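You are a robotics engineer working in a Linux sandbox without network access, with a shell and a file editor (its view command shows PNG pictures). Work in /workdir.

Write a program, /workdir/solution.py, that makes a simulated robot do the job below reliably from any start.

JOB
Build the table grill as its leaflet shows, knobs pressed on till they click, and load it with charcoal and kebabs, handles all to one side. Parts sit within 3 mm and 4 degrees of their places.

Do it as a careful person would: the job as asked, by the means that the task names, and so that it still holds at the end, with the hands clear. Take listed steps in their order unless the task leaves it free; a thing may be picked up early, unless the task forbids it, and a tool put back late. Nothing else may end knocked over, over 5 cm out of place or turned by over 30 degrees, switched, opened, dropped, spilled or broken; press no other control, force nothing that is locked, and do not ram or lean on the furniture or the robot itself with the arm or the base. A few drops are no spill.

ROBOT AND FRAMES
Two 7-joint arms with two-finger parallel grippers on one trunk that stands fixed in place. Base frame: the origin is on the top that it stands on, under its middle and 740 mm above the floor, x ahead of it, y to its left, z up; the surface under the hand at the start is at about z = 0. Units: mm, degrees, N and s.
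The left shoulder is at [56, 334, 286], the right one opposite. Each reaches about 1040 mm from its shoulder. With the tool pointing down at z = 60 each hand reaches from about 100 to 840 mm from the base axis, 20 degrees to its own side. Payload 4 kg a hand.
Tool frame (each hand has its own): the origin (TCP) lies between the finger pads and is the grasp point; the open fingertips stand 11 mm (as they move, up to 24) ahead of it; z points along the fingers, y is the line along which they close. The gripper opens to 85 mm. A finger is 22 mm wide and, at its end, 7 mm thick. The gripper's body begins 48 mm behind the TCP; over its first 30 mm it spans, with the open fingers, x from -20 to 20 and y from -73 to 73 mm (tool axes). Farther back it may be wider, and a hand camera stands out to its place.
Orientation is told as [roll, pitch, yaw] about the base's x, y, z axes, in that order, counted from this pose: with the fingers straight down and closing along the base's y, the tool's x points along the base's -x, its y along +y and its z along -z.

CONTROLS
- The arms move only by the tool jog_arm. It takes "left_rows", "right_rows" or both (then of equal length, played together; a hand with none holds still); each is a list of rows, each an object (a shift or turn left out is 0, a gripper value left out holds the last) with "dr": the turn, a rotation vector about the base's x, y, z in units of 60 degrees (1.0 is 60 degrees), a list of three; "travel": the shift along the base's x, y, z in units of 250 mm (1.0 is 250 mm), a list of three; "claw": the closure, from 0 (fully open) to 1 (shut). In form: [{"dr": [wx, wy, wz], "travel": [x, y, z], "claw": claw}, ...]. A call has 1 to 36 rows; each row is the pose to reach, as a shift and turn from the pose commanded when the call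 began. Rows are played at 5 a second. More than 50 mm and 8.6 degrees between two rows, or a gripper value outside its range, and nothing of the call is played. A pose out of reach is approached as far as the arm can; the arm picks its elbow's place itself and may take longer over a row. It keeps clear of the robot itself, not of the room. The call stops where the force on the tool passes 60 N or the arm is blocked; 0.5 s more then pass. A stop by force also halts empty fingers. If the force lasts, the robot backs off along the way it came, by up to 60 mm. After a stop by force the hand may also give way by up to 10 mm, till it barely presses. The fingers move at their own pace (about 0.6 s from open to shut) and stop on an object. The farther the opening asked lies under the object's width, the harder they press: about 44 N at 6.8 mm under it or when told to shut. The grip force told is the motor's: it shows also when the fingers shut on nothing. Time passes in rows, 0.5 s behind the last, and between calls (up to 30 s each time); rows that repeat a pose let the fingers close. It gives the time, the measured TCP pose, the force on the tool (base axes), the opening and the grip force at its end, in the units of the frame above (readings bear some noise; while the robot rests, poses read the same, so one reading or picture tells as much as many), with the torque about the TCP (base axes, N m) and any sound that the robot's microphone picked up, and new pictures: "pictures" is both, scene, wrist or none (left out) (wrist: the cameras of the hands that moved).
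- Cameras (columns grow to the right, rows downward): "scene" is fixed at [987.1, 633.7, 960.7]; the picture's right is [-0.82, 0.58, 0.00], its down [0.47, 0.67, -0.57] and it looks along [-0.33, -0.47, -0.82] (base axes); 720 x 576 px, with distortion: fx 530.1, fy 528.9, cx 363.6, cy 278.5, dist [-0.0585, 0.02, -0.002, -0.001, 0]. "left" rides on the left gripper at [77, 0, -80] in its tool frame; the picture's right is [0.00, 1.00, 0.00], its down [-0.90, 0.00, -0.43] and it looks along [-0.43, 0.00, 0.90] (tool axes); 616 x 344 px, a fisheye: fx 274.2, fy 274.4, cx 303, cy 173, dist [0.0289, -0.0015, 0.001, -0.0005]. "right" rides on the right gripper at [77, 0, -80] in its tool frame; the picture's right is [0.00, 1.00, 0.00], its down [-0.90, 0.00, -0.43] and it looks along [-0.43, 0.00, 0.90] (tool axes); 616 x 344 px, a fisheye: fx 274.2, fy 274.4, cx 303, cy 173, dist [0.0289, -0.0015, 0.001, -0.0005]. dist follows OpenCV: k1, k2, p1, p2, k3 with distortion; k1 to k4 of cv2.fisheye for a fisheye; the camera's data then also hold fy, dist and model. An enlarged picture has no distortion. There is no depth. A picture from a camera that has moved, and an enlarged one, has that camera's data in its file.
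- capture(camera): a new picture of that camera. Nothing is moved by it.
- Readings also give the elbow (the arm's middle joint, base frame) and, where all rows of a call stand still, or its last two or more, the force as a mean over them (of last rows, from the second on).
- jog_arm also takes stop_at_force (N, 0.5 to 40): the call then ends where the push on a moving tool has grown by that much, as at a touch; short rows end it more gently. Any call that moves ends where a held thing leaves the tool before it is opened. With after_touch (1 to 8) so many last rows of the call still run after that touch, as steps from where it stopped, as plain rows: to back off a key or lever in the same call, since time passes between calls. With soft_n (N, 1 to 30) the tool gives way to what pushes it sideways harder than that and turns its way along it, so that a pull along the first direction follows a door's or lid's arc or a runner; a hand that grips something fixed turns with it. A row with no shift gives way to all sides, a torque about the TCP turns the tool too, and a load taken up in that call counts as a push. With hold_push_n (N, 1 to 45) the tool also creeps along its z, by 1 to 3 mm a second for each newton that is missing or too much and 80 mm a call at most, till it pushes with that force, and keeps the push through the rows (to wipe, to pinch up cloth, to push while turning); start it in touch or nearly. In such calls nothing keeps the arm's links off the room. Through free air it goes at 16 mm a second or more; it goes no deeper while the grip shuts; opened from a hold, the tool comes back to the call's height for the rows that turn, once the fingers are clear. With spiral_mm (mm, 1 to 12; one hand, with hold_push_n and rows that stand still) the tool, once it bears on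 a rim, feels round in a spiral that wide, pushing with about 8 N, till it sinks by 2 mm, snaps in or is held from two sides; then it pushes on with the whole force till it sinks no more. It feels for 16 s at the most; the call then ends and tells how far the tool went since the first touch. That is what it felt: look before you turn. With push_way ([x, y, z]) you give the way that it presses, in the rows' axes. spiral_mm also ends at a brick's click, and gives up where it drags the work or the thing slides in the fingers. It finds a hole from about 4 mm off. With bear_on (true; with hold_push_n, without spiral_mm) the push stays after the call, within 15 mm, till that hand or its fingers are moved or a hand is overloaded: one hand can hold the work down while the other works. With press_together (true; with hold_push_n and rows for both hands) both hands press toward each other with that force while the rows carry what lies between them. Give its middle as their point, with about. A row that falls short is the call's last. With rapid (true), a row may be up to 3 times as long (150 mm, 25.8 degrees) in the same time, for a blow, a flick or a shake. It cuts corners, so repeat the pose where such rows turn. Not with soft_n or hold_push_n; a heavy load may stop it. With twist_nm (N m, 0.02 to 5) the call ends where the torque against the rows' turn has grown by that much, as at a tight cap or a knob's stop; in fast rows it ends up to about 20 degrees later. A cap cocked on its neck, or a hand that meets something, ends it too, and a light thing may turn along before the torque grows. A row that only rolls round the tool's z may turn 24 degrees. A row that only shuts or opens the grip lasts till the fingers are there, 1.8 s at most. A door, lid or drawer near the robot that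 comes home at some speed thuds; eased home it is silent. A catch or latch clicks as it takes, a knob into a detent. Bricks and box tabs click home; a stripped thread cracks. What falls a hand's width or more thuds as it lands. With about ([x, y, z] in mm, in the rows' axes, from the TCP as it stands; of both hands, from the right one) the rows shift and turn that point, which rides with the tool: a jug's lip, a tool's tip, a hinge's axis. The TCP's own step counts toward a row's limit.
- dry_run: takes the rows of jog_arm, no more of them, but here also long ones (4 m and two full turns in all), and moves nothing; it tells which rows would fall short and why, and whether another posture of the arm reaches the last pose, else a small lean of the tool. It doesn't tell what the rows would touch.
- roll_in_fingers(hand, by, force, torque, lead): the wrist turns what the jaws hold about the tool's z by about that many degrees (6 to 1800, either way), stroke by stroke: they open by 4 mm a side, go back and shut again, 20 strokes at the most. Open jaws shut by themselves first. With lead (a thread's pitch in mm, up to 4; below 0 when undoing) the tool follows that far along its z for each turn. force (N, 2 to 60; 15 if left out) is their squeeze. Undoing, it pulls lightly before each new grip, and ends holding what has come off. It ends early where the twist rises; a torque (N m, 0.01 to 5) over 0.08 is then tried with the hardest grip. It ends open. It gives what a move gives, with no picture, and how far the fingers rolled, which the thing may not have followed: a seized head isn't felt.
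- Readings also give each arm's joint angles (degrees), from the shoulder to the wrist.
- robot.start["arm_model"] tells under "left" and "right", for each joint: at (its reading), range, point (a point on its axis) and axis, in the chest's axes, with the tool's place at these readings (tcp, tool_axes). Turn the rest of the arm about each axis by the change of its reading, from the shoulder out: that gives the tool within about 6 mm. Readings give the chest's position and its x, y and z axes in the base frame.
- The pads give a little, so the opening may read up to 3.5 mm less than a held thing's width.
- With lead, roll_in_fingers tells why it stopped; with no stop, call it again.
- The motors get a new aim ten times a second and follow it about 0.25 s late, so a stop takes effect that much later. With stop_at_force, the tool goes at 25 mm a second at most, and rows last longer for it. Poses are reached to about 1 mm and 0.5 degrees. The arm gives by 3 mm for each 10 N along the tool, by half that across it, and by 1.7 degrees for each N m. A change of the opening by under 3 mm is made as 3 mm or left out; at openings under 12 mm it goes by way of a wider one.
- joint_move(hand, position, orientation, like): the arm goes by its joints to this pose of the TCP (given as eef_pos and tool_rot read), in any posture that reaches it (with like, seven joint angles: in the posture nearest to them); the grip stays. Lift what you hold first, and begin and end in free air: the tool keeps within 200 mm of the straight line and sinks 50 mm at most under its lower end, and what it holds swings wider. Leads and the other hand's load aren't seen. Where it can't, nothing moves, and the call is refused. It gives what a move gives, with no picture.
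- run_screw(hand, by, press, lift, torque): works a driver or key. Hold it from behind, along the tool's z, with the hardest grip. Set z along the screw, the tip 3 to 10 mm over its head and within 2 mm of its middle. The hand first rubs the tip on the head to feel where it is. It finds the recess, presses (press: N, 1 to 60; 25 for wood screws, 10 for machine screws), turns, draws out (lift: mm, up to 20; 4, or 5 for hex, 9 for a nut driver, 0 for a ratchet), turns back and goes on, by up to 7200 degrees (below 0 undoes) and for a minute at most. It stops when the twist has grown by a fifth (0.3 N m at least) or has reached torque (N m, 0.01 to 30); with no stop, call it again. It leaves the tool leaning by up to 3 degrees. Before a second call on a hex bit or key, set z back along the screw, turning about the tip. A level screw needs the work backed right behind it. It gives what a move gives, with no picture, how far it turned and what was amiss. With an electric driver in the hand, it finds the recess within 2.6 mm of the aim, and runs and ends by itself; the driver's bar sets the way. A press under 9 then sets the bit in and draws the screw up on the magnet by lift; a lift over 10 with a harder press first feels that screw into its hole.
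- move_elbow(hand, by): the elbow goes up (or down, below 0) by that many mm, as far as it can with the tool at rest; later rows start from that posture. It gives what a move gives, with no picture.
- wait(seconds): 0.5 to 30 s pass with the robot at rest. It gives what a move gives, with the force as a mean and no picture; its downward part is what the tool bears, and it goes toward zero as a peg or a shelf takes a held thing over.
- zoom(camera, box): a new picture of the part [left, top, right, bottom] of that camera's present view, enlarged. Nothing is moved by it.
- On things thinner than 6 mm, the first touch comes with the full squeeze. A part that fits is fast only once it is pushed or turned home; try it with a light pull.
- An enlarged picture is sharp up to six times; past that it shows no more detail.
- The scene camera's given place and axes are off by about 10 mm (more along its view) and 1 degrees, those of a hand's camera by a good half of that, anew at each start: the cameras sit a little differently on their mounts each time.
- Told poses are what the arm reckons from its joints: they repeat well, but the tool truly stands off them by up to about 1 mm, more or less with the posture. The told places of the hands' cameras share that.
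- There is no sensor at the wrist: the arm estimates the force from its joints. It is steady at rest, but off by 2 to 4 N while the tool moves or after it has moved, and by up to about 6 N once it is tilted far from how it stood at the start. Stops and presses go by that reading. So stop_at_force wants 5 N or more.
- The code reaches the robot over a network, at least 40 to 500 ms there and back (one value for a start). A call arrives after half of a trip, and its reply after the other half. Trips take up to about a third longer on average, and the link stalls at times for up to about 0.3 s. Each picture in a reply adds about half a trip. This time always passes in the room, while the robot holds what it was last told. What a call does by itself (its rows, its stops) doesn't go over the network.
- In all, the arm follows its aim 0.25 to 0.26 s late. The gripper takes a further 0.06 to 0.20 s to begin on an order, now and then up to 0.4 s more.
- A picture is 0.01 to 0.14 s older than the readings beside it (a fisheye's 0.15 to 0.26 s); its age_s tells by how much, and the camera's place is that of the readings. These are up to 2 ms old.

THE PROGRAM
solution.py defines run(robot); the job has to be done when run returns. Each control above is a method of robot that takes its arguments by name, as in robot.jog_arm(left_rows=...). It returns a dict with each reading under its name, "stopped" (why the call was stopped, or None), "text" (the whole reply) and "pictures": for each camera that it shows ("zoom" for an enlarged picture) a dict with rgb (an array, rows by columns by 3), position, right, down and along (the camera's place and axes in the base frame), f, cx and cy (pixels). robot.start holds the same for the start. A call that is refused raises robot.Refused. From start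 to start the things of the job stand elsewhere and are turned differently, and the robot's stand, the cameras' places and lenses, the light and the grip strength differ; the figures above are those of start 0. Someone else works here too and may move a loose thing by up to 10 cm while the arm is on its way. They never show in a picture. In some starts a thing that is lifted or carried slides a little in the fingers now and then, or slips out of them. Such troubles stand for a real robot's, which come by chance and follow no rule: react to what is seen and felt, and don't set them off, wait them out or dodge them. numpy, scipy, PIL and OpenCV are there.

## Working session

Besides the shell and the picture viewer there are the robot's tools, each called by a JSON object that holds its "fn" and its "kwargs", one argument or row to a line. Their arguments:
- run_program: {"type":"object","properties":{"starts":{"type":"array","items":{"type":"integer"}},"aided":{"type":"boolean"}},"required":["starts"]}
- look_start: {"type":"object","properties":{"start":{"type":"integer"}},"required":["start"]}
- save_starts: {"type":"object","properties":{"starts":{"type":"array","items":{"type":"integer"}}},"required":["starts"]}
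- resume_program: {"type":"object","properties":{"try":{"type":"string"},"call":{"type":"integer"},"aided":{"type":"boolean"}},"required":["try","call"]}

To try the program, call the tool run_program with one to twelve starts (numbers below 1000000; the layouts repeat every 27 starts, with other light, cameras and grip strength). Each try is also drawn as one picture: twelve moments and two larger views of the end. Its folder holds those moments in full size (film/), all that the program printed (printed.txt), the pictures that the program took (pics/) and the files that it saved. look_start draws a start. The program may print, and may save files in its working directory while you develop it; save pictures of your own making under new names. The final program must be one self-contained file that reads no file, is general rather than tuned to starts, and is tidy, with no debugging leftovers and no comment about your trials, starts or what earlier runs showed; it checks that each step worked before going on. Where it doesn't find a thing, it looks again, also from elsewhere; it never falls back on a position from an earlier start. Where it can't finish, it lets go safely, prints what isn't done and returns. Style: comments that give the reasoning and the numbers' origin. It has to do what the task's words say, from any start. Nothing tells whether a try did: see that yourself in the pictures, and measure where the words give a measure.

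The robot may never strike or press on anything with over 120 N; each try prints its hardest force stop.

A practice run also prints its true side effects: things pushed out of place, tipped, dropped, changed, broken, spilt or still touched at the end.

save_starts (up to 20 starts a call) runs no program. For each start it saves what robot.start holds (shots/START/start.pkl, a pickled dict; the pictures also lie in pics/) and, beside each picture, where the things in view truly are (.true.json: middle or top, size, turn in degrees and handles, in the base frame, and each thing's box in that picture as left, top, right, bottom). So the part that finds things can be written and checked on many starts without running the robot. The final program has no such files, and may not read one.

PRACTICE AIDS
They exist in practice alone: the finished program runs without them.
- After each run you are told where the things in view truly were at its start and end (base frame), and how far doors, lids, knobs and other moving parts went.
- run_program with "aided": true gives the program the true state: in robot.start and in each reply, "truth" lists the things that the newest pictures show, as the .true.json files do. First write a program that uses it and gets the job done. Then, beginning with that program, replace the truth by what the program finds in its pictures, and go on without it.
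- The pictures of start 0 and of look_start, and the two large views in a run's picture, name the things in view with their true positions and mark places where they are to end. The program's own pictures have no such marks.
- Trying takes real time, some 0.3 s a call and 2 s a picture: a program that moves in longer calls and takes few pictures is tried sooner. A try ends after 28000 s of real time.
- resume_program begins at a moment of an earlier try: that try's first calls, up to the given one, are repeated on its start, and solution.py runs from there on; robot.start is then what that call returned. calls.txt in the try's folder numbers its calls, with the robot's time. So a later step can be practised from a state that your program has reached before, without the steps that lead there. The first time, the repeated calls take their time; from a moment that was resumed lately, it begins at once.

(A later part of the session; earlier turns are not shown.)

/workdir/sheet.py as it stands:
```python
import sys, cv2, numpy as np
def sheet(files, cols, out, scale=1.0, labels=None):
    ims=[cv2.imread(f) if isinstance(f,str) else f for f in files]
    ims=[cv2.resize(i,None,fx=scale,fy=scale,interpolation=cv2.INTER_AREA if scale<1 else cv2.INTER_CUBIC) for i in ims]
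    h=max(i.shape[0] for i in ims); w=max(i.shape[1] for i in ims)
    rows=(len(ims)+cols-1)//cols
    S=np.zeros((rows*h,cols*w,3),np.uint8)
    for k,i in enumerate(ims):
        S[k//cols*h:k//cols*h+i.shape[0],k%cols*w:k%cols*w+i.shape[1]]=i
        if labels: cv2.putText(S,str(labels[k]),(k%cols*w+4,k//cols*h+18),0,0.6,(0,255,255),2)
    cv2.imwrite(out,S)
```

View /workdir/view/s1.png

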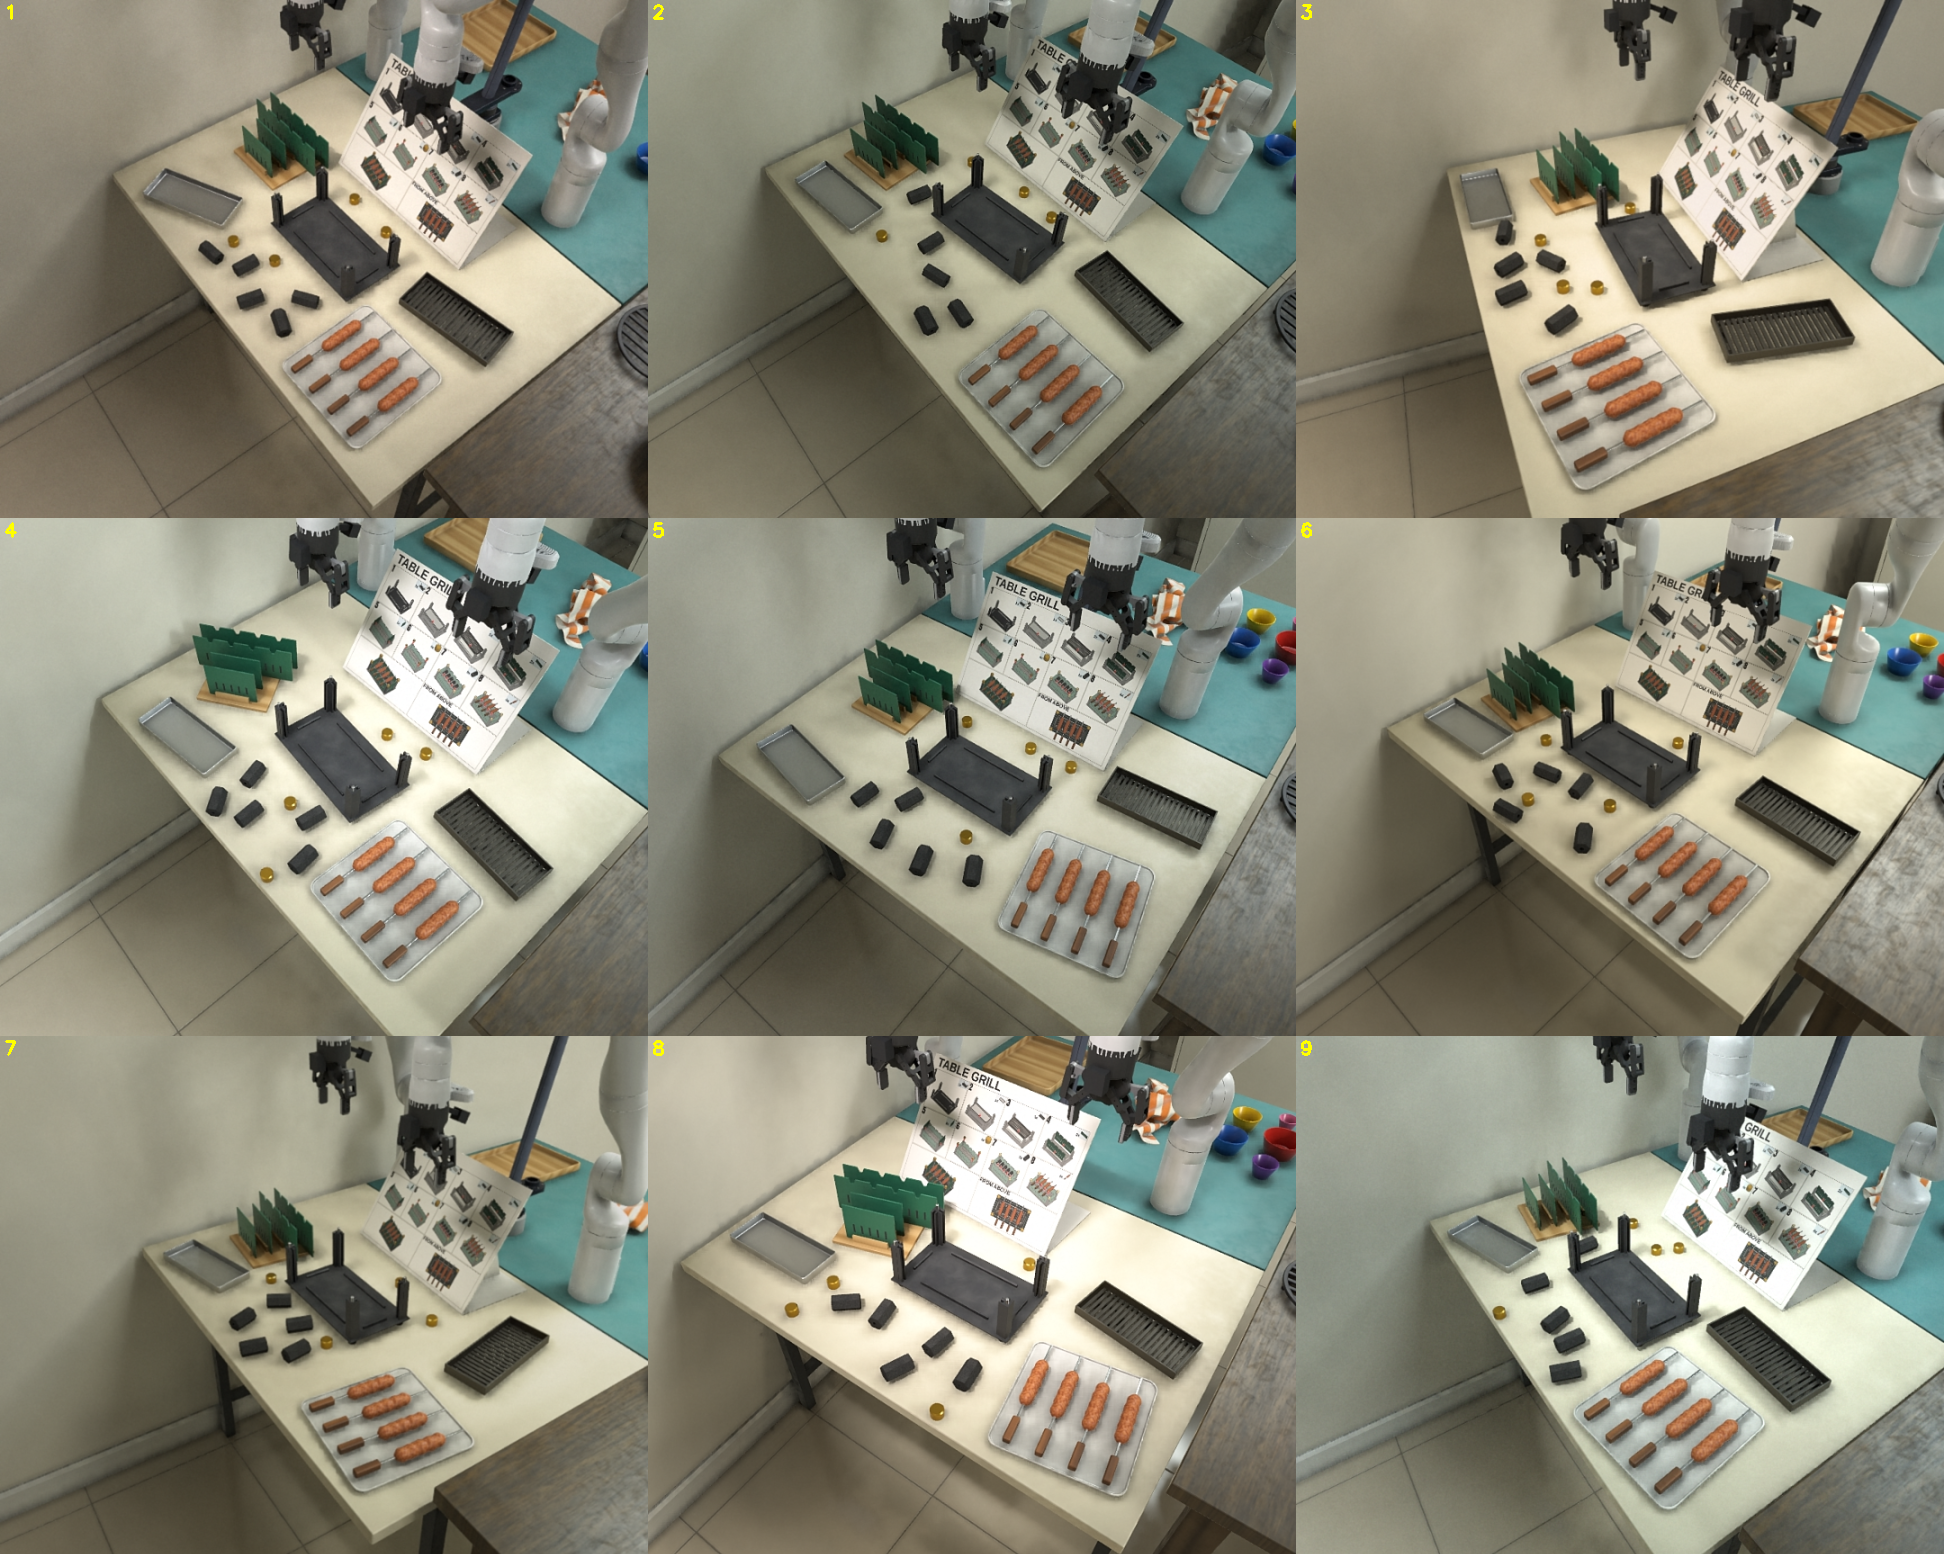

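View /workdir/view/s2.png

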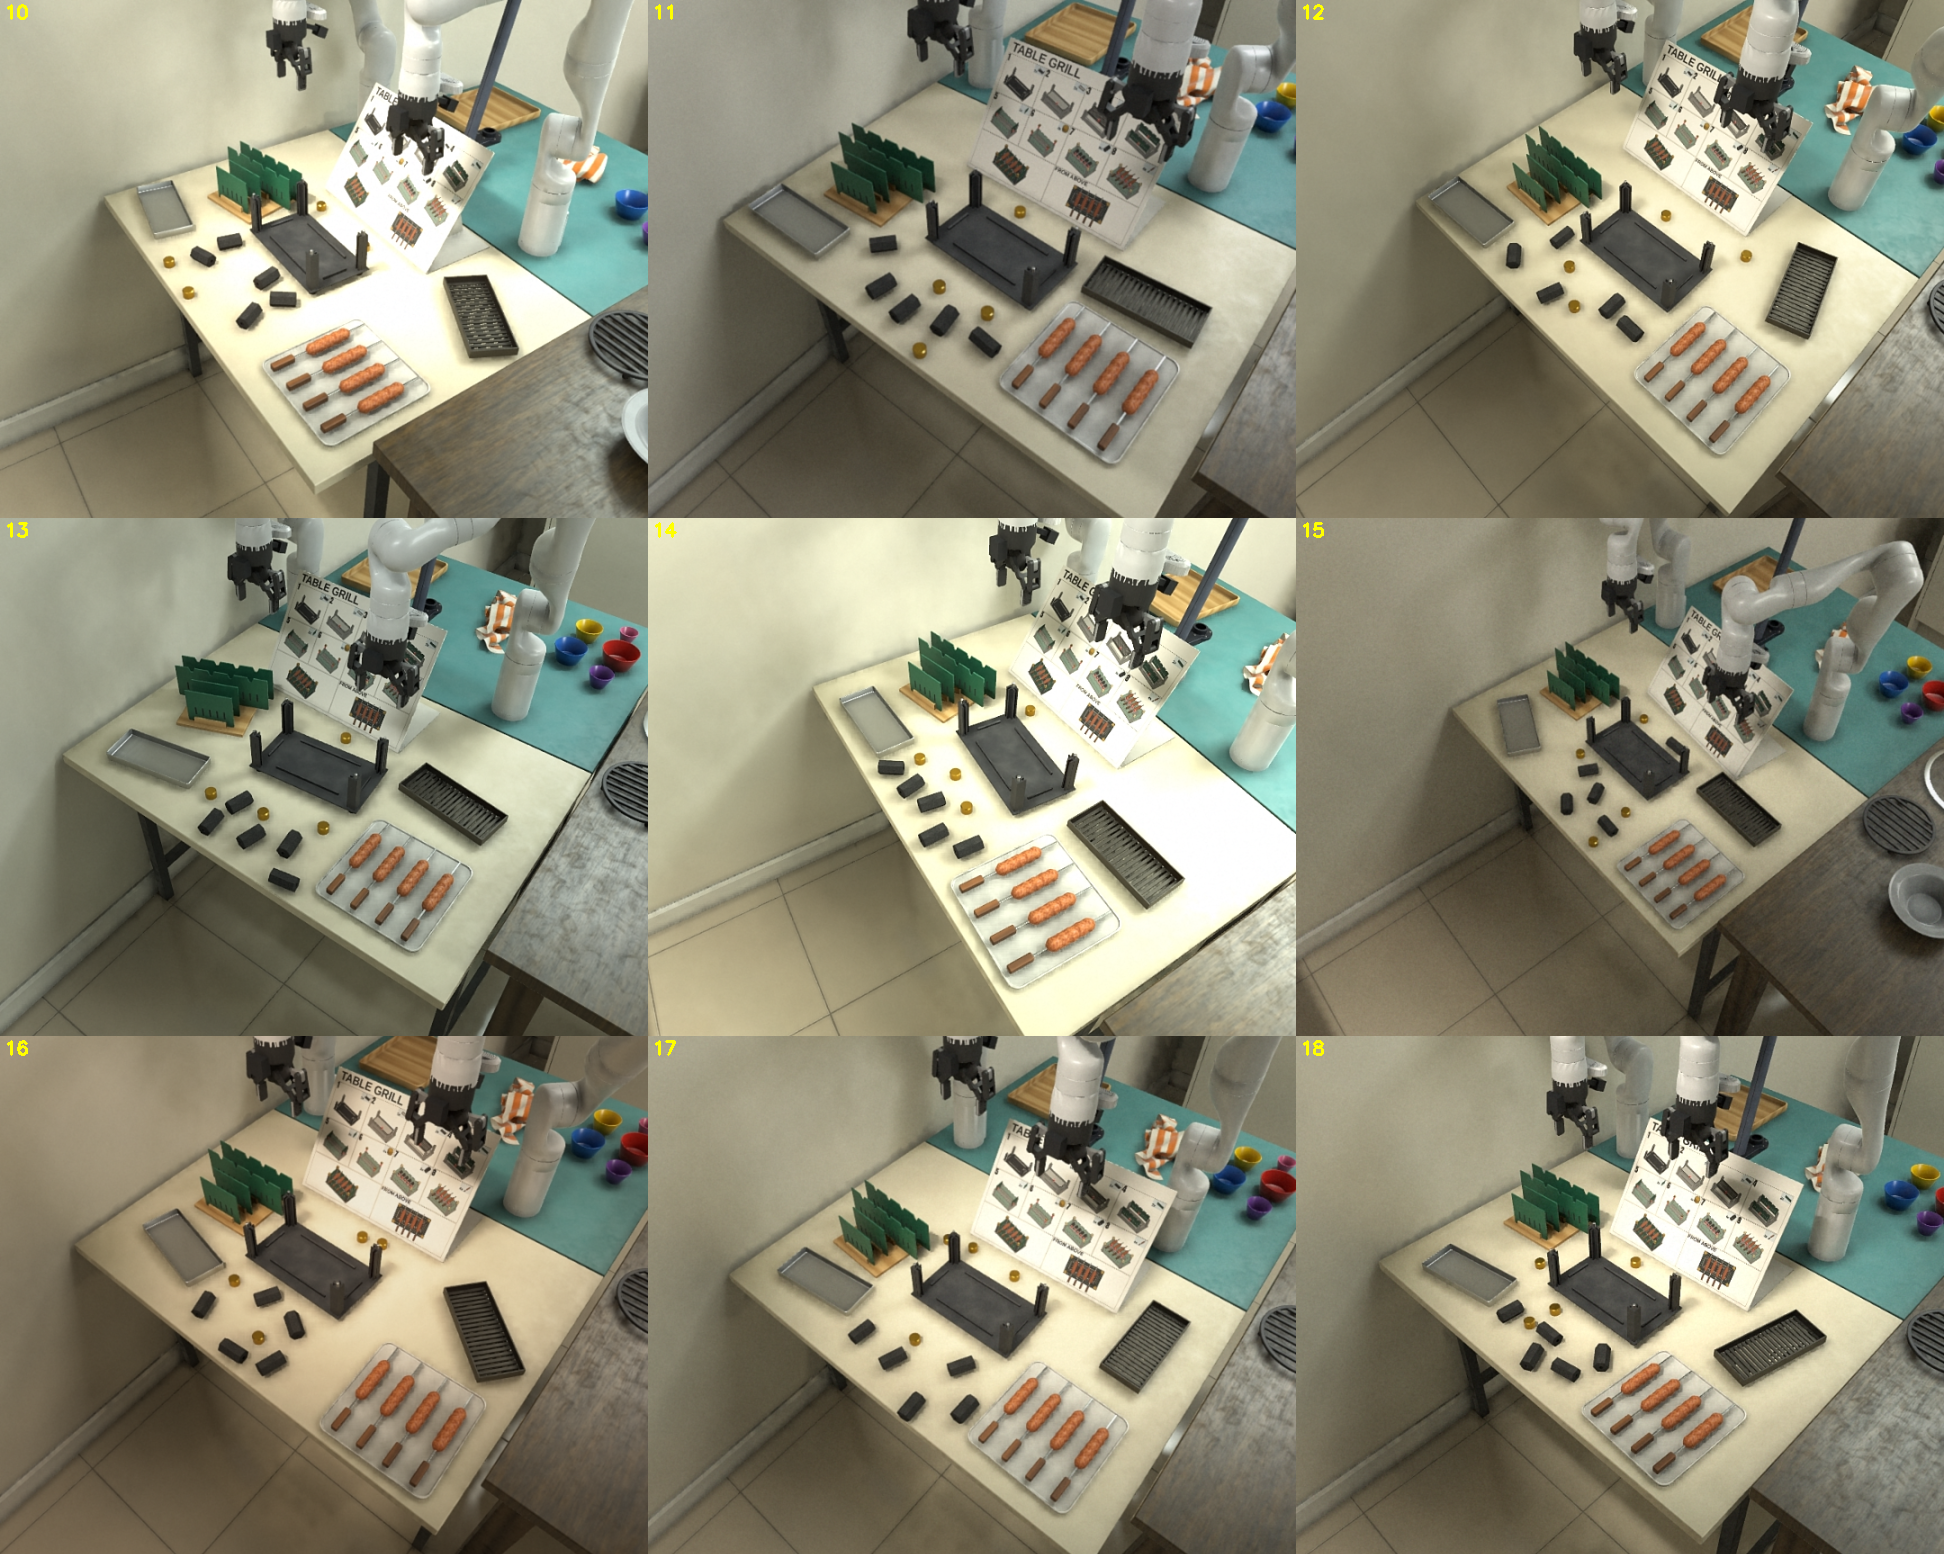

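```bash
cd /workdir; cat > tab.py <<'E'
import json,pickle,numpy as np,collections
D=collections.defaultdict(list)
for s in range(40):
    T=json.load(open(f'shots/{s}/pics/000_scene.true.json'))['things']
    st=pickle.load(open(f'shots/{s}/start.pkl','rb'))
    line=f'{s:2d} '
    for t in T:
        D[t['name']].append(t['centre']+[t['yaw']]+t['size']+t['foot_top_z'])
    for n in ['black grill frame','steel ash pan','iron coal grate']:
        for t in T:
            if t['name']==n: line+=f" {n.split()[-1]} {t['centre']} {t['yaw']:.0f}"
    W=sorted([t for t in T if 'wall' in t['name']],key=lambda t:t['centre'][0])
    line+=' '+''.join(t['name'][0] for t in W)+f" {W[0]['centre'][:2]} {W[0]['yaw']:.0f}"
    K=[t for t in T if 'kebab' in t['name']]
    line+=f" keb {len(K)} {K[0]['centre'][:2]} {K[0]['yaw']:.0f} nb {sum('briq' in t['name'] for t in T)}"
    print(line)
    print('      ',st['left_eef_pos'],st['left_tool_rot'],st['right_eef_pos'],st['right_tool_rot'],st['chest position'],st['pictures']['scene']['position'])
for n,v in D.items():
    v=np.array(v); print(n,len(v),v.min(0),v.max(0))
E
python3 tab.py
cat > solution.py <<'E'
import numpy as np
def run(robot):
    # raise both hands out of the scene camera's view, then enlarge the leaflet
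    r=robot.jog_arm(left_rows=[{"travel":[0,0.15*k*0.8,0.15*k*0.4]} for k in range(1,9)],pictures="scene")
    print(r['text'])
    for box in ([390,60,600,290],[410,70,520,160],[470,100,600,210],[395,120,505,210],[460,160,580,250],[440,190,540,280]):
        robot.zoom(camera="scene",box=box)
    for box in ([320,170,480,330],[260,120,390,240],[180,160,280,250],[460,290,580,410],[330,340,520,510],[230,230,380,380]):
        robot.zoom(camera="scene",box=box)
    for box in ([260,0,400,100],[380,0,520,100],[470,0,610,100]):
        robot.zoom(camera="right",box=box)
E
```

```text
 0  frame [524.0, 100.0, 60.0] 94 pan [761.0, -270.0, 10.0] 88 grate [460.0, 417.0, 13.0] 78 llss [507.0, -192.0] 106 keb 4 [699.0, 337.0] 86 nb 5
       [458.7, 291.6, 289.0] [-0.1, -0.1, 0.0] [367.2, -81.7, 371.5] [0.0, 0.0, 0.0] [0.0, 0.1, 285.7] [987.1 633.7 960.7]
 1  frame [552.0, 88.0, 60.0] 91 pan [733.0, -227.0, 10.0] 116 grate [471.0, 393.0, 13.0] 100 llss [421.0, -226.0] 91 keb 4 [704.0, 285.0] 92 nb 5
       [419.5, 187.4, 347.1] [-0.1, 0.0, 0.1] [422.5, -183.5, 305.4] [0.1, -0.1, 0.0] [-0.1, 0.1, 285.9] [1138.2  809.4 1207.6]
 2  frame [524.0, 92.0, 60.0] 97 pan [754.0, -221.0, 10.0] -83 grate [432.0, 405.0, 13.0] 86 llss [516.0, -270.0] 96 keb 4 [698.0, 336.0] 92 nb 5
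       [419.7, 187.5, 326.4] [-0.1, -0.1, 0.0] [444.4, -117.0, 271.8] [0.0, 0.0, 0.0] [-0.0, 0.0, 285.9] [1048.1  607.7  923.4]
 3  frame [496.0, 108.0, 60.0] -91 pan [777.0, -235.0, 10.0] 89 grate [371.0, 387.0, 13.0] 168 llss [505.0, -210.0] 97 keb 4 [697.0, 319.0] 99 nb 5
       [339.5, 161.4, 364.5] [0.0, 0.0, -0.1] [429.5, -161.9, 296.2] [0.1, 0.1, 0.0] [0.0, 0.2, 285.9] [852.  875.8 698.9]
 4  frame [551.0, 76.0, 60.0] 84 pan [760.0, -193.0, 10.0] 97 grate [464.0, 415.0, 13.0] 85 llss [513.0, -289.0] 125 keb 4 [671.0, 283.0] 88 nb 5
       [396.7, 233.2, 352.9] [0.0, -0.1, 0.1] [445.5, -112.8, 283.7] [0.0, 0.0, 0.0] [-0.0, -0.0, 285.9] [1027.8  578.6  959.5]
 5  frame [550.0, 94.0, 60.0] 90 pan [751.0, -252.0, 10.0] 81 grate [382.0, 427.0, 13.0] -85 llss [401.0, -222.0] 93 keb 4 [671.0, 326.0] 102 nb 5
       [395.3, 235.6, 365.9] [0.0, -0.1, 0.1] [440.9, -130.6, 344.0] [0.0, 0.0, 0.0] [0.1, -0.1, 285.7] [1147.8  567.2  946.4]
 6  frame [550.0, 80.0, 60.0] 90 pan [720.0, -277.0, 10.0] -88 grate [458.0, 439.0, 13.0] 88 llss [494.0, -250.0] 82 keb 4 [714.0, 277.0] 89 nb 5
       [406.7, 215.0, 323.3] [0.0, -0.1, 0.1] [439.5, -135.1, 326.8] [0.0, 0.0, 0.0] [-0.1, -0.1, 285.8] [1216.1  685.7  806.8]
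 7  frame [554.0, 63.0, 60.0] 90 pan [752.0, -245.0, 10.0] 104 grate [403.0, 387.0, 13.0] 11 llss [505.0, -248.0] 84 keb 4 [691.0, 328.0] 84 nb 5
       [432.6, 156.1, 325.5] [0.0, 0.0, 0.0] [420.5, -184.3, 362.4] [0.1, 0.1, 0.2] [-0.0, 0.1, 285.9] [1236.3 1078.7  873. ]
 8  frame [565.0, 109.0, 60.0] 90 pan [698.0, -279.0, 10.0] 90 grate [467.0, 427.0, 13.0] -100 llss [458.0, -170.0] 107 keb 4 [704.0, 335.0] 100 nb 5
       [389.0, 244.7, 341.7] [-0.1, -0.1, -0.1] [436.5, -143.1, 300.3] [0.0, 0.0, 0.1] [-0.1, 0.0, 285.7] [1209.5  555.3  866.8]
 9  frame [582.0, 99.0, 60.0] 89 pan [754.0, -233.0, 10.0] -73 grate [476.0, 382.0, 13.0] 89 llss [503.0, -249.0] 81 keb 4 [712.0, 303.0] 97 nb 5
       [433.4, 153.6, 265.0] [0.0, 0.0, 0.1] [423.8, -178.9, 335.2] [0.1, -0.1, 0.0] [-0.2, -0.0, 285.7] [1032.5  762.1  724.6]
10  frame [536.0, 64.0, 60.0] 89 pan [744.0, -276.0, 10.0] 80 grate [360.0, 440.0, 13.0] 62 llss [468.0, -221.0] 102 keb 4 [680.0, 340.0] 90 nb 5
       [395.6, 234.0, 287.4] [0.0, 0.0, 0.0] [420.4, -187.5, 310.5] [0.0, -0.1, -0.1] [0.0, -0.0, 285.8] [1176.2 1106.3  939.1]
11  frame [554.0, 97.0, 60.0] 87 pan [750.0, -291.0, 10.0] 90 grate [481.0, 385.0, 13.0] 94 llss [511.0, -238.0] 93 keb 4 [676.0, 302.0] 89 nb 5
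       [462.5, 285.5, 320.6] [0.0, 0.0, 0.1] [434.2, -151.5, 286.8] [0.0, 0.0, 0.0] [-0.1, 0.0, 285.9] [1204.   550.6  887.2]
12  frame [563.0, 101.0, 60.0] 91 pan [770.0, -292.0, 10.0] 93 grate [379.0, 409.0, 13.0] 18 llss [514.0, -210.0] 89 keb 4 [672.0, 312.0] 90 nb 5
       [414.9, 198.2, 353.2] [0.0, 0.2, 0.1] [419.2, -188.7, 265.3] [0.1, -0.1, 0.0] [-0.1, 0.0, 285.7] [1080.8  563.2  993.9]
13  frame [534.0, 80.0, 60.0] 96 pan [727.0, -232.0, 10.0] 101 grate [443.0, 372.0, 13.0] 81 llss [448.0, -267.0] 112 keb 4 [685.0, 296.0] 90 nb 5
       [503.9, 204.5, 271.8] [0.0, 0.0, 0.0] [425.9, -174.3, 295.6] [0.0, 0.0, 0.0] [0.1, 0.0, 285.7] [1410.6  711.1 1087.8]
14  frame [549.0, 65.0, 60.0] 86 pan [760.0, -214.0, 10.0] 91 grate [499.0, 376.0, 13.0] 93 llss [500.0, -245.0] 104 keb 4 [705.0, 290.0] 88 nb 5
       [425.4, 172.8, 334.1] [0.0, 0.1, 0.0] [443.5, -124.4, 306.0] [0.1, -0.1, 0.0] [0.1, -0.1, 286.0] [1018.2  680.9  854.6]
15  frame [550.0, 80.0, 60.0] 90 pan [735.0, -237.0, 10.0] 65 grate [459.0, 387.0, 13.0] -92 llss [454.0, -245.0] 96 keb 4 [700.0, 344.0] 89 nb 5
       [458.8, 290.9, 311.1] [0.0, 0.0, 0.0] [447.4, -108.8, 324.3] [0.1, -0.1, -0.1] [-0.0, 0.0, 285.9] [1357.6 1015.8 1441.5]
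16  frame [551.0, 62.0, 60.0] 89 pan [693.0, -214.0, 10.0] 77 grate [463.0, 441.0, 13.0] -131 llss [435.0, -217.0] 91 keb 4 [716.0, 337.0] 92 nb 5
       [391.6, 239.9, 330.4] [0.1, -0.1, -0.4] [448.0, -104.0, 309.0] [0.0, 0.0, 0.0] [0.0, 0.2, 285.9] [1126.7  589.9  940.1]
17  frame [541.0, 97.0, 60.0] 91 pan [715.0, -226.0, 10.0] 96 grate [395.0, 445.0, 13.0] -2 llss [478.0, -217.0] 85 keb 4 [686.0, 309.0] 89 nb 5
       [419.7, 187.4, 344.8] [-0.1, 0.0, 0.2] [364.2, -94.3, 367.6] [0.0, 0.0, 0.0] [-0.0, 0.1, 285.5] [1139.5  553.7  991.2]
18  frame [550.0, 80.0, 60.0] 90 pan [729.0, -219.0, 10.0] 98 grate [431.0, 423.0, 13.0] 166 llss [396.0, -246.0] 93 keb 4 [701.0, 287.0] 87 nb 5
       [424.8, 176.6, 350.0] [0.0, 0.0, 0.0] [430.9, -159.9, 272.1] [0.0, 0.0, 0.0] [0.0, -0.1, 285.7] [1312.5  867.5 1059. ]
19  frame [481.0, 75.0, 60.0] -104 pan [782.0, -240.0, 10.0] 89 grate [433.0, 362.0, 13.0] 91 llss [536.0, -247.0] 88 keb 4 [693.0, 316.0] 88 nb 5
       [395.6, 234.7, 364.7] [-0.1, -0.1, -0.1] [442.9, -124.9, 266.4] [0.0, 0.0, 0.0] [0.0, 0.0, 285.6] [847.1 715.5 921.2]
20  frame [550.0, 80.0, 60.0] 90 pan [717.0, -277.0, 10.0] 88 grate [365.0, 427.0, 13.0] -166 llss [485.0, -205.0] 83 keb 4 [667.0, 332.0] 81 nb 5
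       [408.0, 211.0, 290.5] [0.1, 0.0, 0.0] [423.5, -178.8, 331.4] [0.1, 0.0, 0.0] [-0.0, -0.2, 285.9] [1283.4 1037.6  904.9]
21  frame [542.0, 57.0, 60.0] 91 pan [670.0, -264.0, 10.0] 88 grate [344.0, 423.0, 13.0] -179 llss [416.0, -246.0] 87 keb 4 [687.0, 338.0] 96 nb 5
       [427.9, 167.8, 334.4] [0.0, 0.0, 0.0] [416.4, -194.7, 264.4] [0.1, 0.0, 0.0] [-0.1, -0.0, 285.8] [1138.2 1181.2  841.7]
22  frame [587.0, 97.0, 60.0] 91 pan [779.0, -248.0, 10.0] 81 grate [425.0, 403.0, 13.0] 178 llss [511.0, -234.0] 62 keb 4 [755.0, 309.0] 88 nb 5
       [429.3, 164.4, 319.0] [0.0, -0.1, 0.0] [441.5, -127.8, 264.8] [0.0, 0.1, 0.0] [0.1, -0.1, 285.7] [1004.4  692.4  912.8]
23  frame [508.0, 102.0, 60.0] -180 pan [765.0, -236.0, 10.0] 96 grate [435.0, 457.0, 13.0] 50 llss [448.0, -195.0] 63 keb 4 [709.0, 326.0] 93 nb 5
       [420.8, 184.9, 337.6] [0.0, 0.0, 0.0] [362.9, -96.7, 349.9] [0.0, 0.1, 0.1] [-0.2, -0.0, 285.8] [1037.6  573.8 1014.6]
24  frame [457.0, 104.0, 60.0] -94 pan [769.0, -213.0, 10.0] 92 grate [448.0, 429.0, 13.0] 107 llss [537.0, -265.0] 101 keb 4 [684.0, 316.0] 86 nb 5
       [472.0, 268.5, 279.6] [0.0, 0.0, 0.1] [431.5, -157.9, 324.7] [0.0, 0.0, 0.1] [0.2, -0.1, 285.8] [1135.9  803.   764.2]
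25  frame [539.0, 91.0, 60.0] 92 pan [762.0, -241.0, 10.0] 90 grate [471.0, 378.0, 13.0] 92 llss [538.0, -202.0] 91 keb 4 [709.0, 330.0] 96 nb 5
       [493.4, 300.1, 346.7] [-0.2, -0.1, 0.1] [423.3, -179.6, 337.7] [0.0, 0.0, 0.0] [0.0, 0.1, 286.0] [1107.2  585.8  849.5]
26  frame [519.0, 67.0, 60.0] 89 pan [762.0, -307.0, 10.0] 84 grate [472.0, 407.0, 13.0] -80 llss [531.0, -212.0] 90 keb 4 [686.0, 320.0] 87 nb 5
       [507.7, 196.3, 267.0] [0.0, 0.0, 0.1] [435.3, -149.4, 359.3] [0.0, 0.0, 0.0] [-0.1, 0.1, 285.8] [1680.9 1242.7 1069.1]
27  frame [524.0, 100.0, 60.0] 94 pan [761.0, -269.0, 10.0] 88 grate [460.0, 417.0, 13.0] 78 llss [507.0, -192.0] 106 keb 4 [699.0, 337.0] 86 nb 5
       [412.8, 202.8, 313.4] [0.0, 0.0, 0.1] [450.9, -92.1, 283.8] [0.0, 0.0, 0.0] [0.0, 0.2, 285.9] [1026.2  848.3  719.3]
28  frame [552.0, 88.0, 60.0] 91 pan [733.0, -227.0, 10.0] 116 grate [471.0, 393.0, 13.0] 100 llss [421.0, -226.0] 91 keb 4 [704.0, 285.0] 92 nb 5
       [471.9, 270.9, 355.6] [0.1, -0.1, 0.1] [447.0, -106.6, 318.8] [0.0, 0.0, 0.1] [-0.1, 0.2, 285.7] [865.1 779.  854.9]
29  frame [524.0, 92.0, 60.0] 97 pan [754.0, -221.0, 10.0] -83 grate [432.0, 405.0, 13.0] 86 llss [516.0, -270.0] 96 keb 4 [698.0, 336.0] 92 nb 5
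       [413.4, 200.9, 289.5] [0.0, 0.0, 0.1] [435.9, -145.8, 289.8] [0.0, 0.0, 0.1] [0.0, -0.1, 285.7] [1148.   591.2  871.8]
30  frame [496.0, 108.0, 60.0] -91 pan [777.0, -235.0, 10.0] 89 grate [371.0, 387.0, 13.0] 168 llss [505.0, -210.0] 97 keb 4 [697.0, 319.0] 99 nb 5
       [389.2, 244.7, 356.7] [0.0, 0.0, 0.0] [446.3, -111.7, 301.1] [0.0, 0.0, 0.0] [0.2, -0.1, 285.9] [1075.3  759.2  707. ]
31  frame [551.0, 76.0, 60.0] 84 pan [760.0, -193.0, 10.0] 97 grate [464.0, 415.0, 13.0] 85 llss [513.0, -289.0] 125 keb 4 [671.0, 283.0] 88 nb 5
       [414.3, 200.2, 350.7] [0.0, -0.1, 0.1] [431.6, -159.4, 265.6] [0.0, 0.0, 0.0] [0.0, 0.1, 285.6] [1289.1  668.5  670.2]
32  frame [550.0, 94.0, 60.0] 90 pan [751.0, -251.0, 10.0] 81 grate [382.0, 427.0, 13.0] -85 llss [401.0, -221.0] 93 keb 4 [671.0, 326.0] 102 nb 5
       [473.7, 266.2, 356.6] [0.0, 0.0, 0.1] [430.5, -161.1, 295.1] [-0.1, -0.1, 0.0] [-0.1, -0.1, 285.8] [1007.7  708.8  921.9]
33  frame [550.0, 80.0, 60.0] 90 pan [720.0, -277.0, 10.0] -88 grate [458.0, 439.0, 13.0] 88 llss [494.0, -250.0] 82 keb 4 [714.0, 277.0] 89 nb 5
       [475.6, 264.2, 345.2] [0.0, -0.1, 0.1] [437.7, -141.5, 285.7] [0.0, 0.0, 0.0] [0.0, 0.0, 286.0] [1097.4  496.1 1019.3]
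34  frame [554.0, 63.0, 60.0] 90 pan [752.0, -245.0, 10.0] 104 grate [403.0, 387.0, 13.0] 11 llss [505.0, -248.0] 84 keb 4 [691.0, 328.0] 84 nb 5
       [497.9, 218.3, 290.1] [0.0, 0.0, 0.0] [434.5, -150.3, 331.4] [0.0, 0.0, -0.1] [0.0, 0.0, 285.8] [1136.6 1123.   883.5]
35  frame [565.0, 109.0, 60.0] 90 pan [698.0, -279.0, 10.0] 90 grate [467.0, 427.0, 13.0] -100 llss [458.0, -170.0] 107 keb 4 [704.0, 335.0] 100 nb 5
       [472.0, 268.4, 320.5] [0.0, 0.1, 0.0] [445.1, -115.0, 266.9] [0.1, 0.1, -0.1] [0.1, 0.0, 285.9] [1071.9  537.7  990.9]
36  frame [582.0, 99.0, 60.0] 89 pan [754.0, -233.0, 10.0] -73 grate [476.0, 382.0, 13.0] 89 llss [503.0, -249.0] 81 keb 4 [712.0, 303.0] 97 nb 5
       [435.0, 148.8, 278.1] [0.0, 0.0, 0.0] [431.7, -160.2, 336.2] [0.0, 0.0, 0.0] [-0.1, 0.1, 285.8] [1130.   596.   815.9]
37  frame [536.0, 64.0, 60.0] 89 pan [744.0, -276.0, 10.0] 80 grate [360.0, 440.0, 13.0] 62 llss [468.0, -221.0] 102 keb 4 [680.0, 339.0] 90 nb 5
       [470.9, 271.8, 313.7] [0.1, -0.1, 0.3] [443.6, -121.0, 303.3] [0.0, 0.0, 0.0] [-0.1, 0.1, 285.7] [1541.6 1183.5 1246.2]
38  frame [554.0, 97.0, 60.0] 87 pan [750.0, -291.0, 10.0] 90 grate [481.0, 385.0, 13.0] 94 llss [511.0, -238.0] 93 keb 4 [676.0, 302.0] 89 nb 5
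       [396.7, 232.0, 371.4] [0.0, 0.0, 0.0] [432.7, -155.5, 364.7] [0.0, 0.0, 0.1] [0.1, -0.1, 286.0] [1193.5  542.7  900.3]
39  frame [563.0, 101.0, 60.0] 91 pan [770.0, -292.0, 10.0] 93 grate [379.0, 409.0, 13.0] 18 llss [514.0, -210.0] 89 keb 4 [672.0, 312.0] 90 nb 5
       [471.2, 270.0, 283.9] [-0.2, -0.1, 0.0] [439.7, -134.5, 304.0] [0.1, -0.1, 0.0] [0.0, 0.1, 285.9] [1187.6 1055.4  991.9]
black grill frame 40 [ 457.   57.   60. -180.  274.  154.  120.    0.  120.] [587. 109.  60.  97. 274. 154. 120.   0. 120.]
steel ash pan 40 [ 670. -307.   10.  -88.  224.   96.   20.    0.   20.] [ 782. -193.   10.  116.  224.   96.   20.    0.   20.]
iron coal grate 40 [ 344.  362.   13. -179.  224.   96.   26.    0.   26.] [499. 457.  13. 178. 224.  96.  26.   0.  26.]
long grill wall 80 [ 396. -289.   55.   62.  235.    3.   90.   10.  100.] [ 580. -158.   55.  125.  235.    3.   90.   10.  100.]
short grill wall 80 [ 480. -293.   55.   62.  116.    3.   90.   10.  100.] [ 664. -134.   55.  125.  116.    3.   90.   10.  100.]
charcoal briquette 200 [ 438. -159.   14. -176.   33.   54.   29.    0.   29.] [840. 267.  14. 180.  33.  54.  29.   0.  29.]
seekh kebab 160 [635. 277.  16.  81.  24. 214.  24.   4.  28.] [760. 512.  16. 102.  24. 214.  24.   4.  28.]
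```

{"fn": "run_program", "kwargs": {
  "starts": [0],
  "aided": true
}}

```text
start 0: the program ran to its end; ended at 5 s after 16 calls; force stops 0; side effects: none; picture: runs/003_start0/film.png
truly, at the start (base frame, mm): black grill frame middle [524.0, 100.0, 60.0], turned 94.0 degrees; steel ash pan middle [761.0, -270.0, 10.0], turned 88.0 degrees; iron coal grate middle [460.0, 417.0, 13.0], turned 78.0 degrees; long grill wall middle [547.0, -181.0, 55.0], turned 106.0 degrees; short grill wall middle [628.0, -158.0, 55.0], turned 106.0 degrees; long grill wall middle [507.0, -192.0, 55.0], turned 106.0 degrees; short grill wall middle [588.0, -170.0, 55.0], turned 106.0 degrees; charcoal briquette middle [805.0, -66.0, 14.0], turned -49.0 degrees; charcoal briquette middle [724.0, -65.0, 14.0], turned -52.0 degrees; charcoal briquette middle [781.0, 94.0, 14.0], turned -36.0 degrees; charcoal briquette middle [662.0, 40.0, 14.0], turned -80.0 degrees; charcoal briquette middle [800.0, 182.0, 14.0], turned -27.0 degrees; seekh kebab middle [699.0, 337.0, 16.0], turned 86.0 degrees; seekh kebab middle [702.0, 393.0, 16.0], turned 86.0 degrees; seekh kebab middle [706.0, 449.0, 16.0], turned 86.0 degrees; seekh kebab middle [710.0, 505.0, 16.0], turned 86.0 degrees
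truly, at the end (base frame, mm): black grill frame middle [524.0, 100.0, 60.0], turned 94.0 degrees; steel ash pan middle [761.0, -270.0, 10.0], turned 88.0 degrees; iron coal grate middle [460.0, 417.0, 13.0], turned 78.0 degrees; long grill wall middle [547.0, -181.0, 55.0], turned 106.0 degrees; short grill wall middle [628.0, -158.0, 55.0], turned 106.0 degrees; long grill wall middle [507.0, -192.0, 55.0], turned 106.0 degrees; short grill wall middle [588.0, -170.0, 55.0], turned 106.0 degrees; charcoal briquette middle [805.0, -66.0, 14.0], turned -49.0 degrees; charcoal briquette middle [724.0, -65.0, 14.0], turned -52.0 degrees; charcoal briquette middle [781.0, 94.0, 14.0], turned -36.0 degrees; charcoal briquette middle [662.0, 40.0, 14.0], turned -80.0 degrees; charcoal briquette middle [800.0, 182.0, 14.0], turned -27.0 degrees; seekh kebab middle [699.0, 337.0, 16.0], turned 86.0 degrees; seekh kebab middle [702.0, 393.0, 16.0], turned 86.0 degrees; seekh kebab middle [706.0, 449.0, 16.0], turned 86.0 degrees; seekh kebab middle [710.0, 505.0, 16.0], turned 86.0 degrees
t: 2.3
left_eef_pos: [457.8, 531.9, 408.9]
left_tool_rot: [-0.2, -0.1, 0.0]
left_force: [-0.5, -1.1, -0.8]
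left_ft_torque: [0.18, -0.27, -0.14]
left_finger_gap: 85.0
left_grasp_force: 0.1
left_joint angles: [-64.3, 37.6, -83.8, 63.8, 39.2, 106.8, 175.5]
left_elbow: [159.0, 562.1, 622.9]
right_eef_pos: [367.2, -81.6, 371.6]
right_tool_rot: [0.0, 0.0, 0.0]
right_force: [0.2, 0.0, -0.2]
right_ft_torque: [0.02, 0.02, 0.02]
right_finger_gap: 85.0
right_grasp_force: 0.0
right_joint angles: [24.3, 12.1, -18.6, 81.7, 3.8, 86.8, 137.3]
right_elbow: [140.9, -300.1, 698.2]
left joints allow a turn about the tool's z of: [10.0, -360.0]
chest position: [0.0, 0.1, 285.7]
chest axes: [[1.0, 0.0001, 0.0], [-0.0001, 1.0, 0.0], [0.0, 0.0, 1.0]]
```

```bash
cd /workdir; ls -R runs/003_start0 | head -80; cat runs/003_start0/calls.txt; cat runs/003_start0/pics/002*.json; file runs/003_start0/pics/*.png | head -5
```

```text
runs/003_start0:
calls.txt
film
film.png
pics
printed.txt
solution.py

runs/003_start0/film:
00_0s.png
01_0s.png
02_0s.png
03_2s.png
04_2s.png
05_2s.png
06_2s.png
07_2s.png
08_2s.png
09_5s.png
10_5s.png
11_5s.png

runs/003_start0/pics:
000_left.json
000_left.png
000_right.json
000_right.png
000_scene.json
000_scene.png
001_scene.json
001_scene.png
002_zoom.json
002_zoom.png
003_zoom.json
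003_zoom.png
004_zoom.json
004_zoom.png
005_zoom.json
005_zoom.png
006_zoom.json
006_zoom.png
007_zoom.json
007_zoom.png
008_zoom.json
008_zoom.png
009_zoom.json
009_zoom.png
010_zoom.json
010_zoom.png
011_zoom.json
011_zoom.png
012_zoom.json
012_zoom.png
013_zoom.json
013_zoom.png
014_zoom.json
014_zoom.png
015_zoom.json
015_zoom.png
016_zoom.json
016_zoom.png
1 2.3 s jog_arm
2 2.5 s zoom
3 2.7 s zoom
4 2.9 s zoom
5 3.0 s zoom
6 3.2 s zoom
7 3.3 s zoom
8 3.5 s zoom
9 3.7 s zoom
10 3.9 s zoom
11 4.0 s zoom
12 4.2 s zoom
13 4.4 s zoom
14 4.5 s zoom
15 4.7 s zoom
16 4.9 s zoom
{"position": [987.1, 633.7, 960.7], "right": [-0.8164, 0.5774, 0.0], "down": [0.4734, 0.6693, -0.5727], "along": [-0.3307, -0.4676, -0.8198], "f": 1307.4, "cx": 30.0, "cy": 549.2, "age_s": 0.065}bash: file: command not found
```

View /workdir/runs/003_start0/film.png

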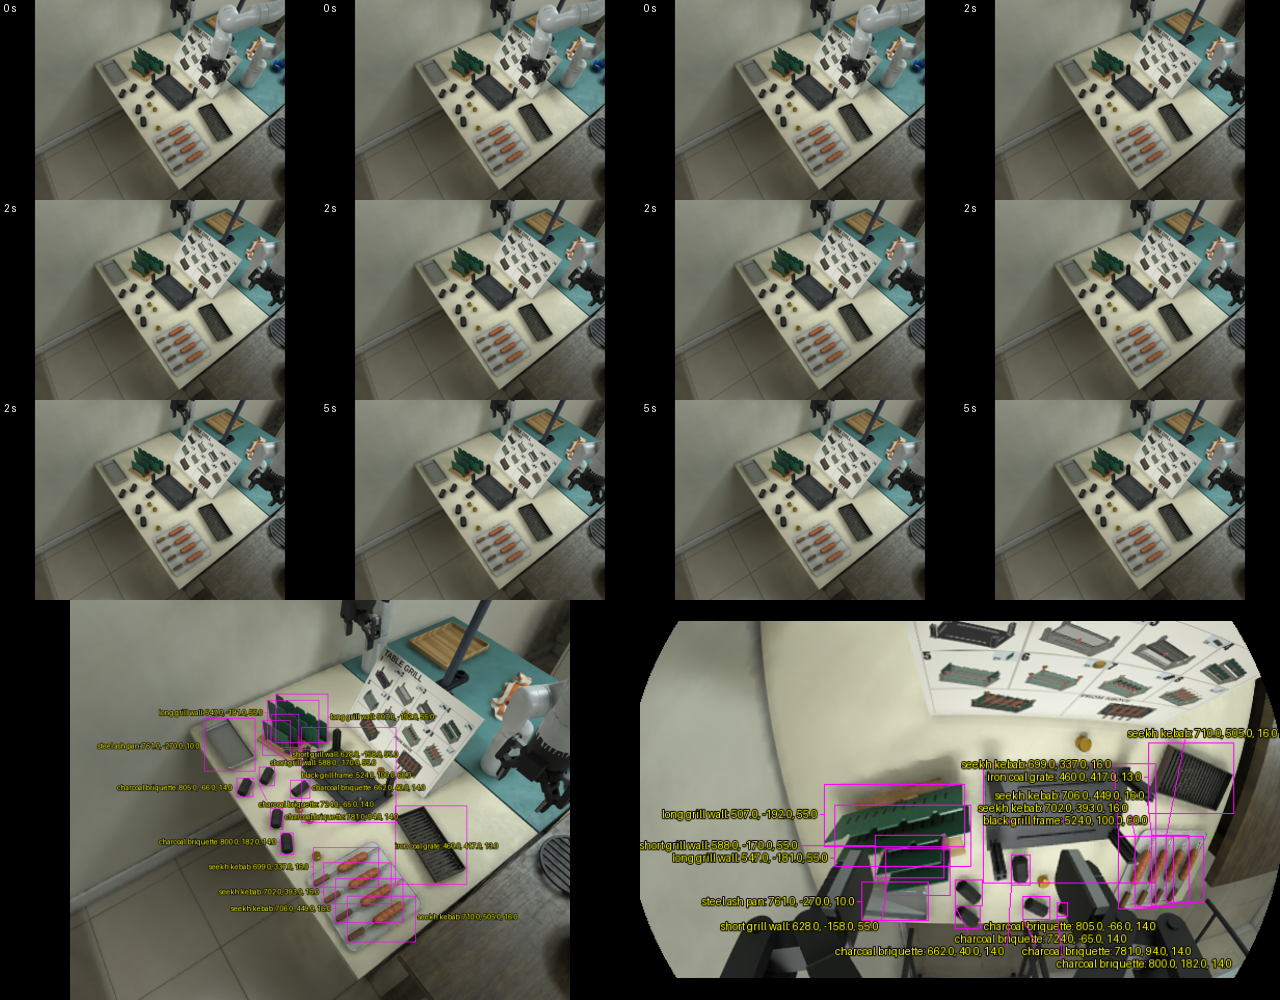

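```bash
cd /workdir; python3 -c "
from sheet import *
sheet([f'runs/003_start0/pics/{i:03d}_zoom.png' for i in range(2,8)],3,'view/s1.png',1)
sheet([f'runs/003_start0/pics/{i:03d}_zoom.png' for i in range(8,14)],3,'view/s2.png',1)
sheet([f'runs/003_start0/pics/{i:03d}_zoom.png' for i in range(14,17)],3,'view/s3.png',1)
"
```

```text
(no output)
```

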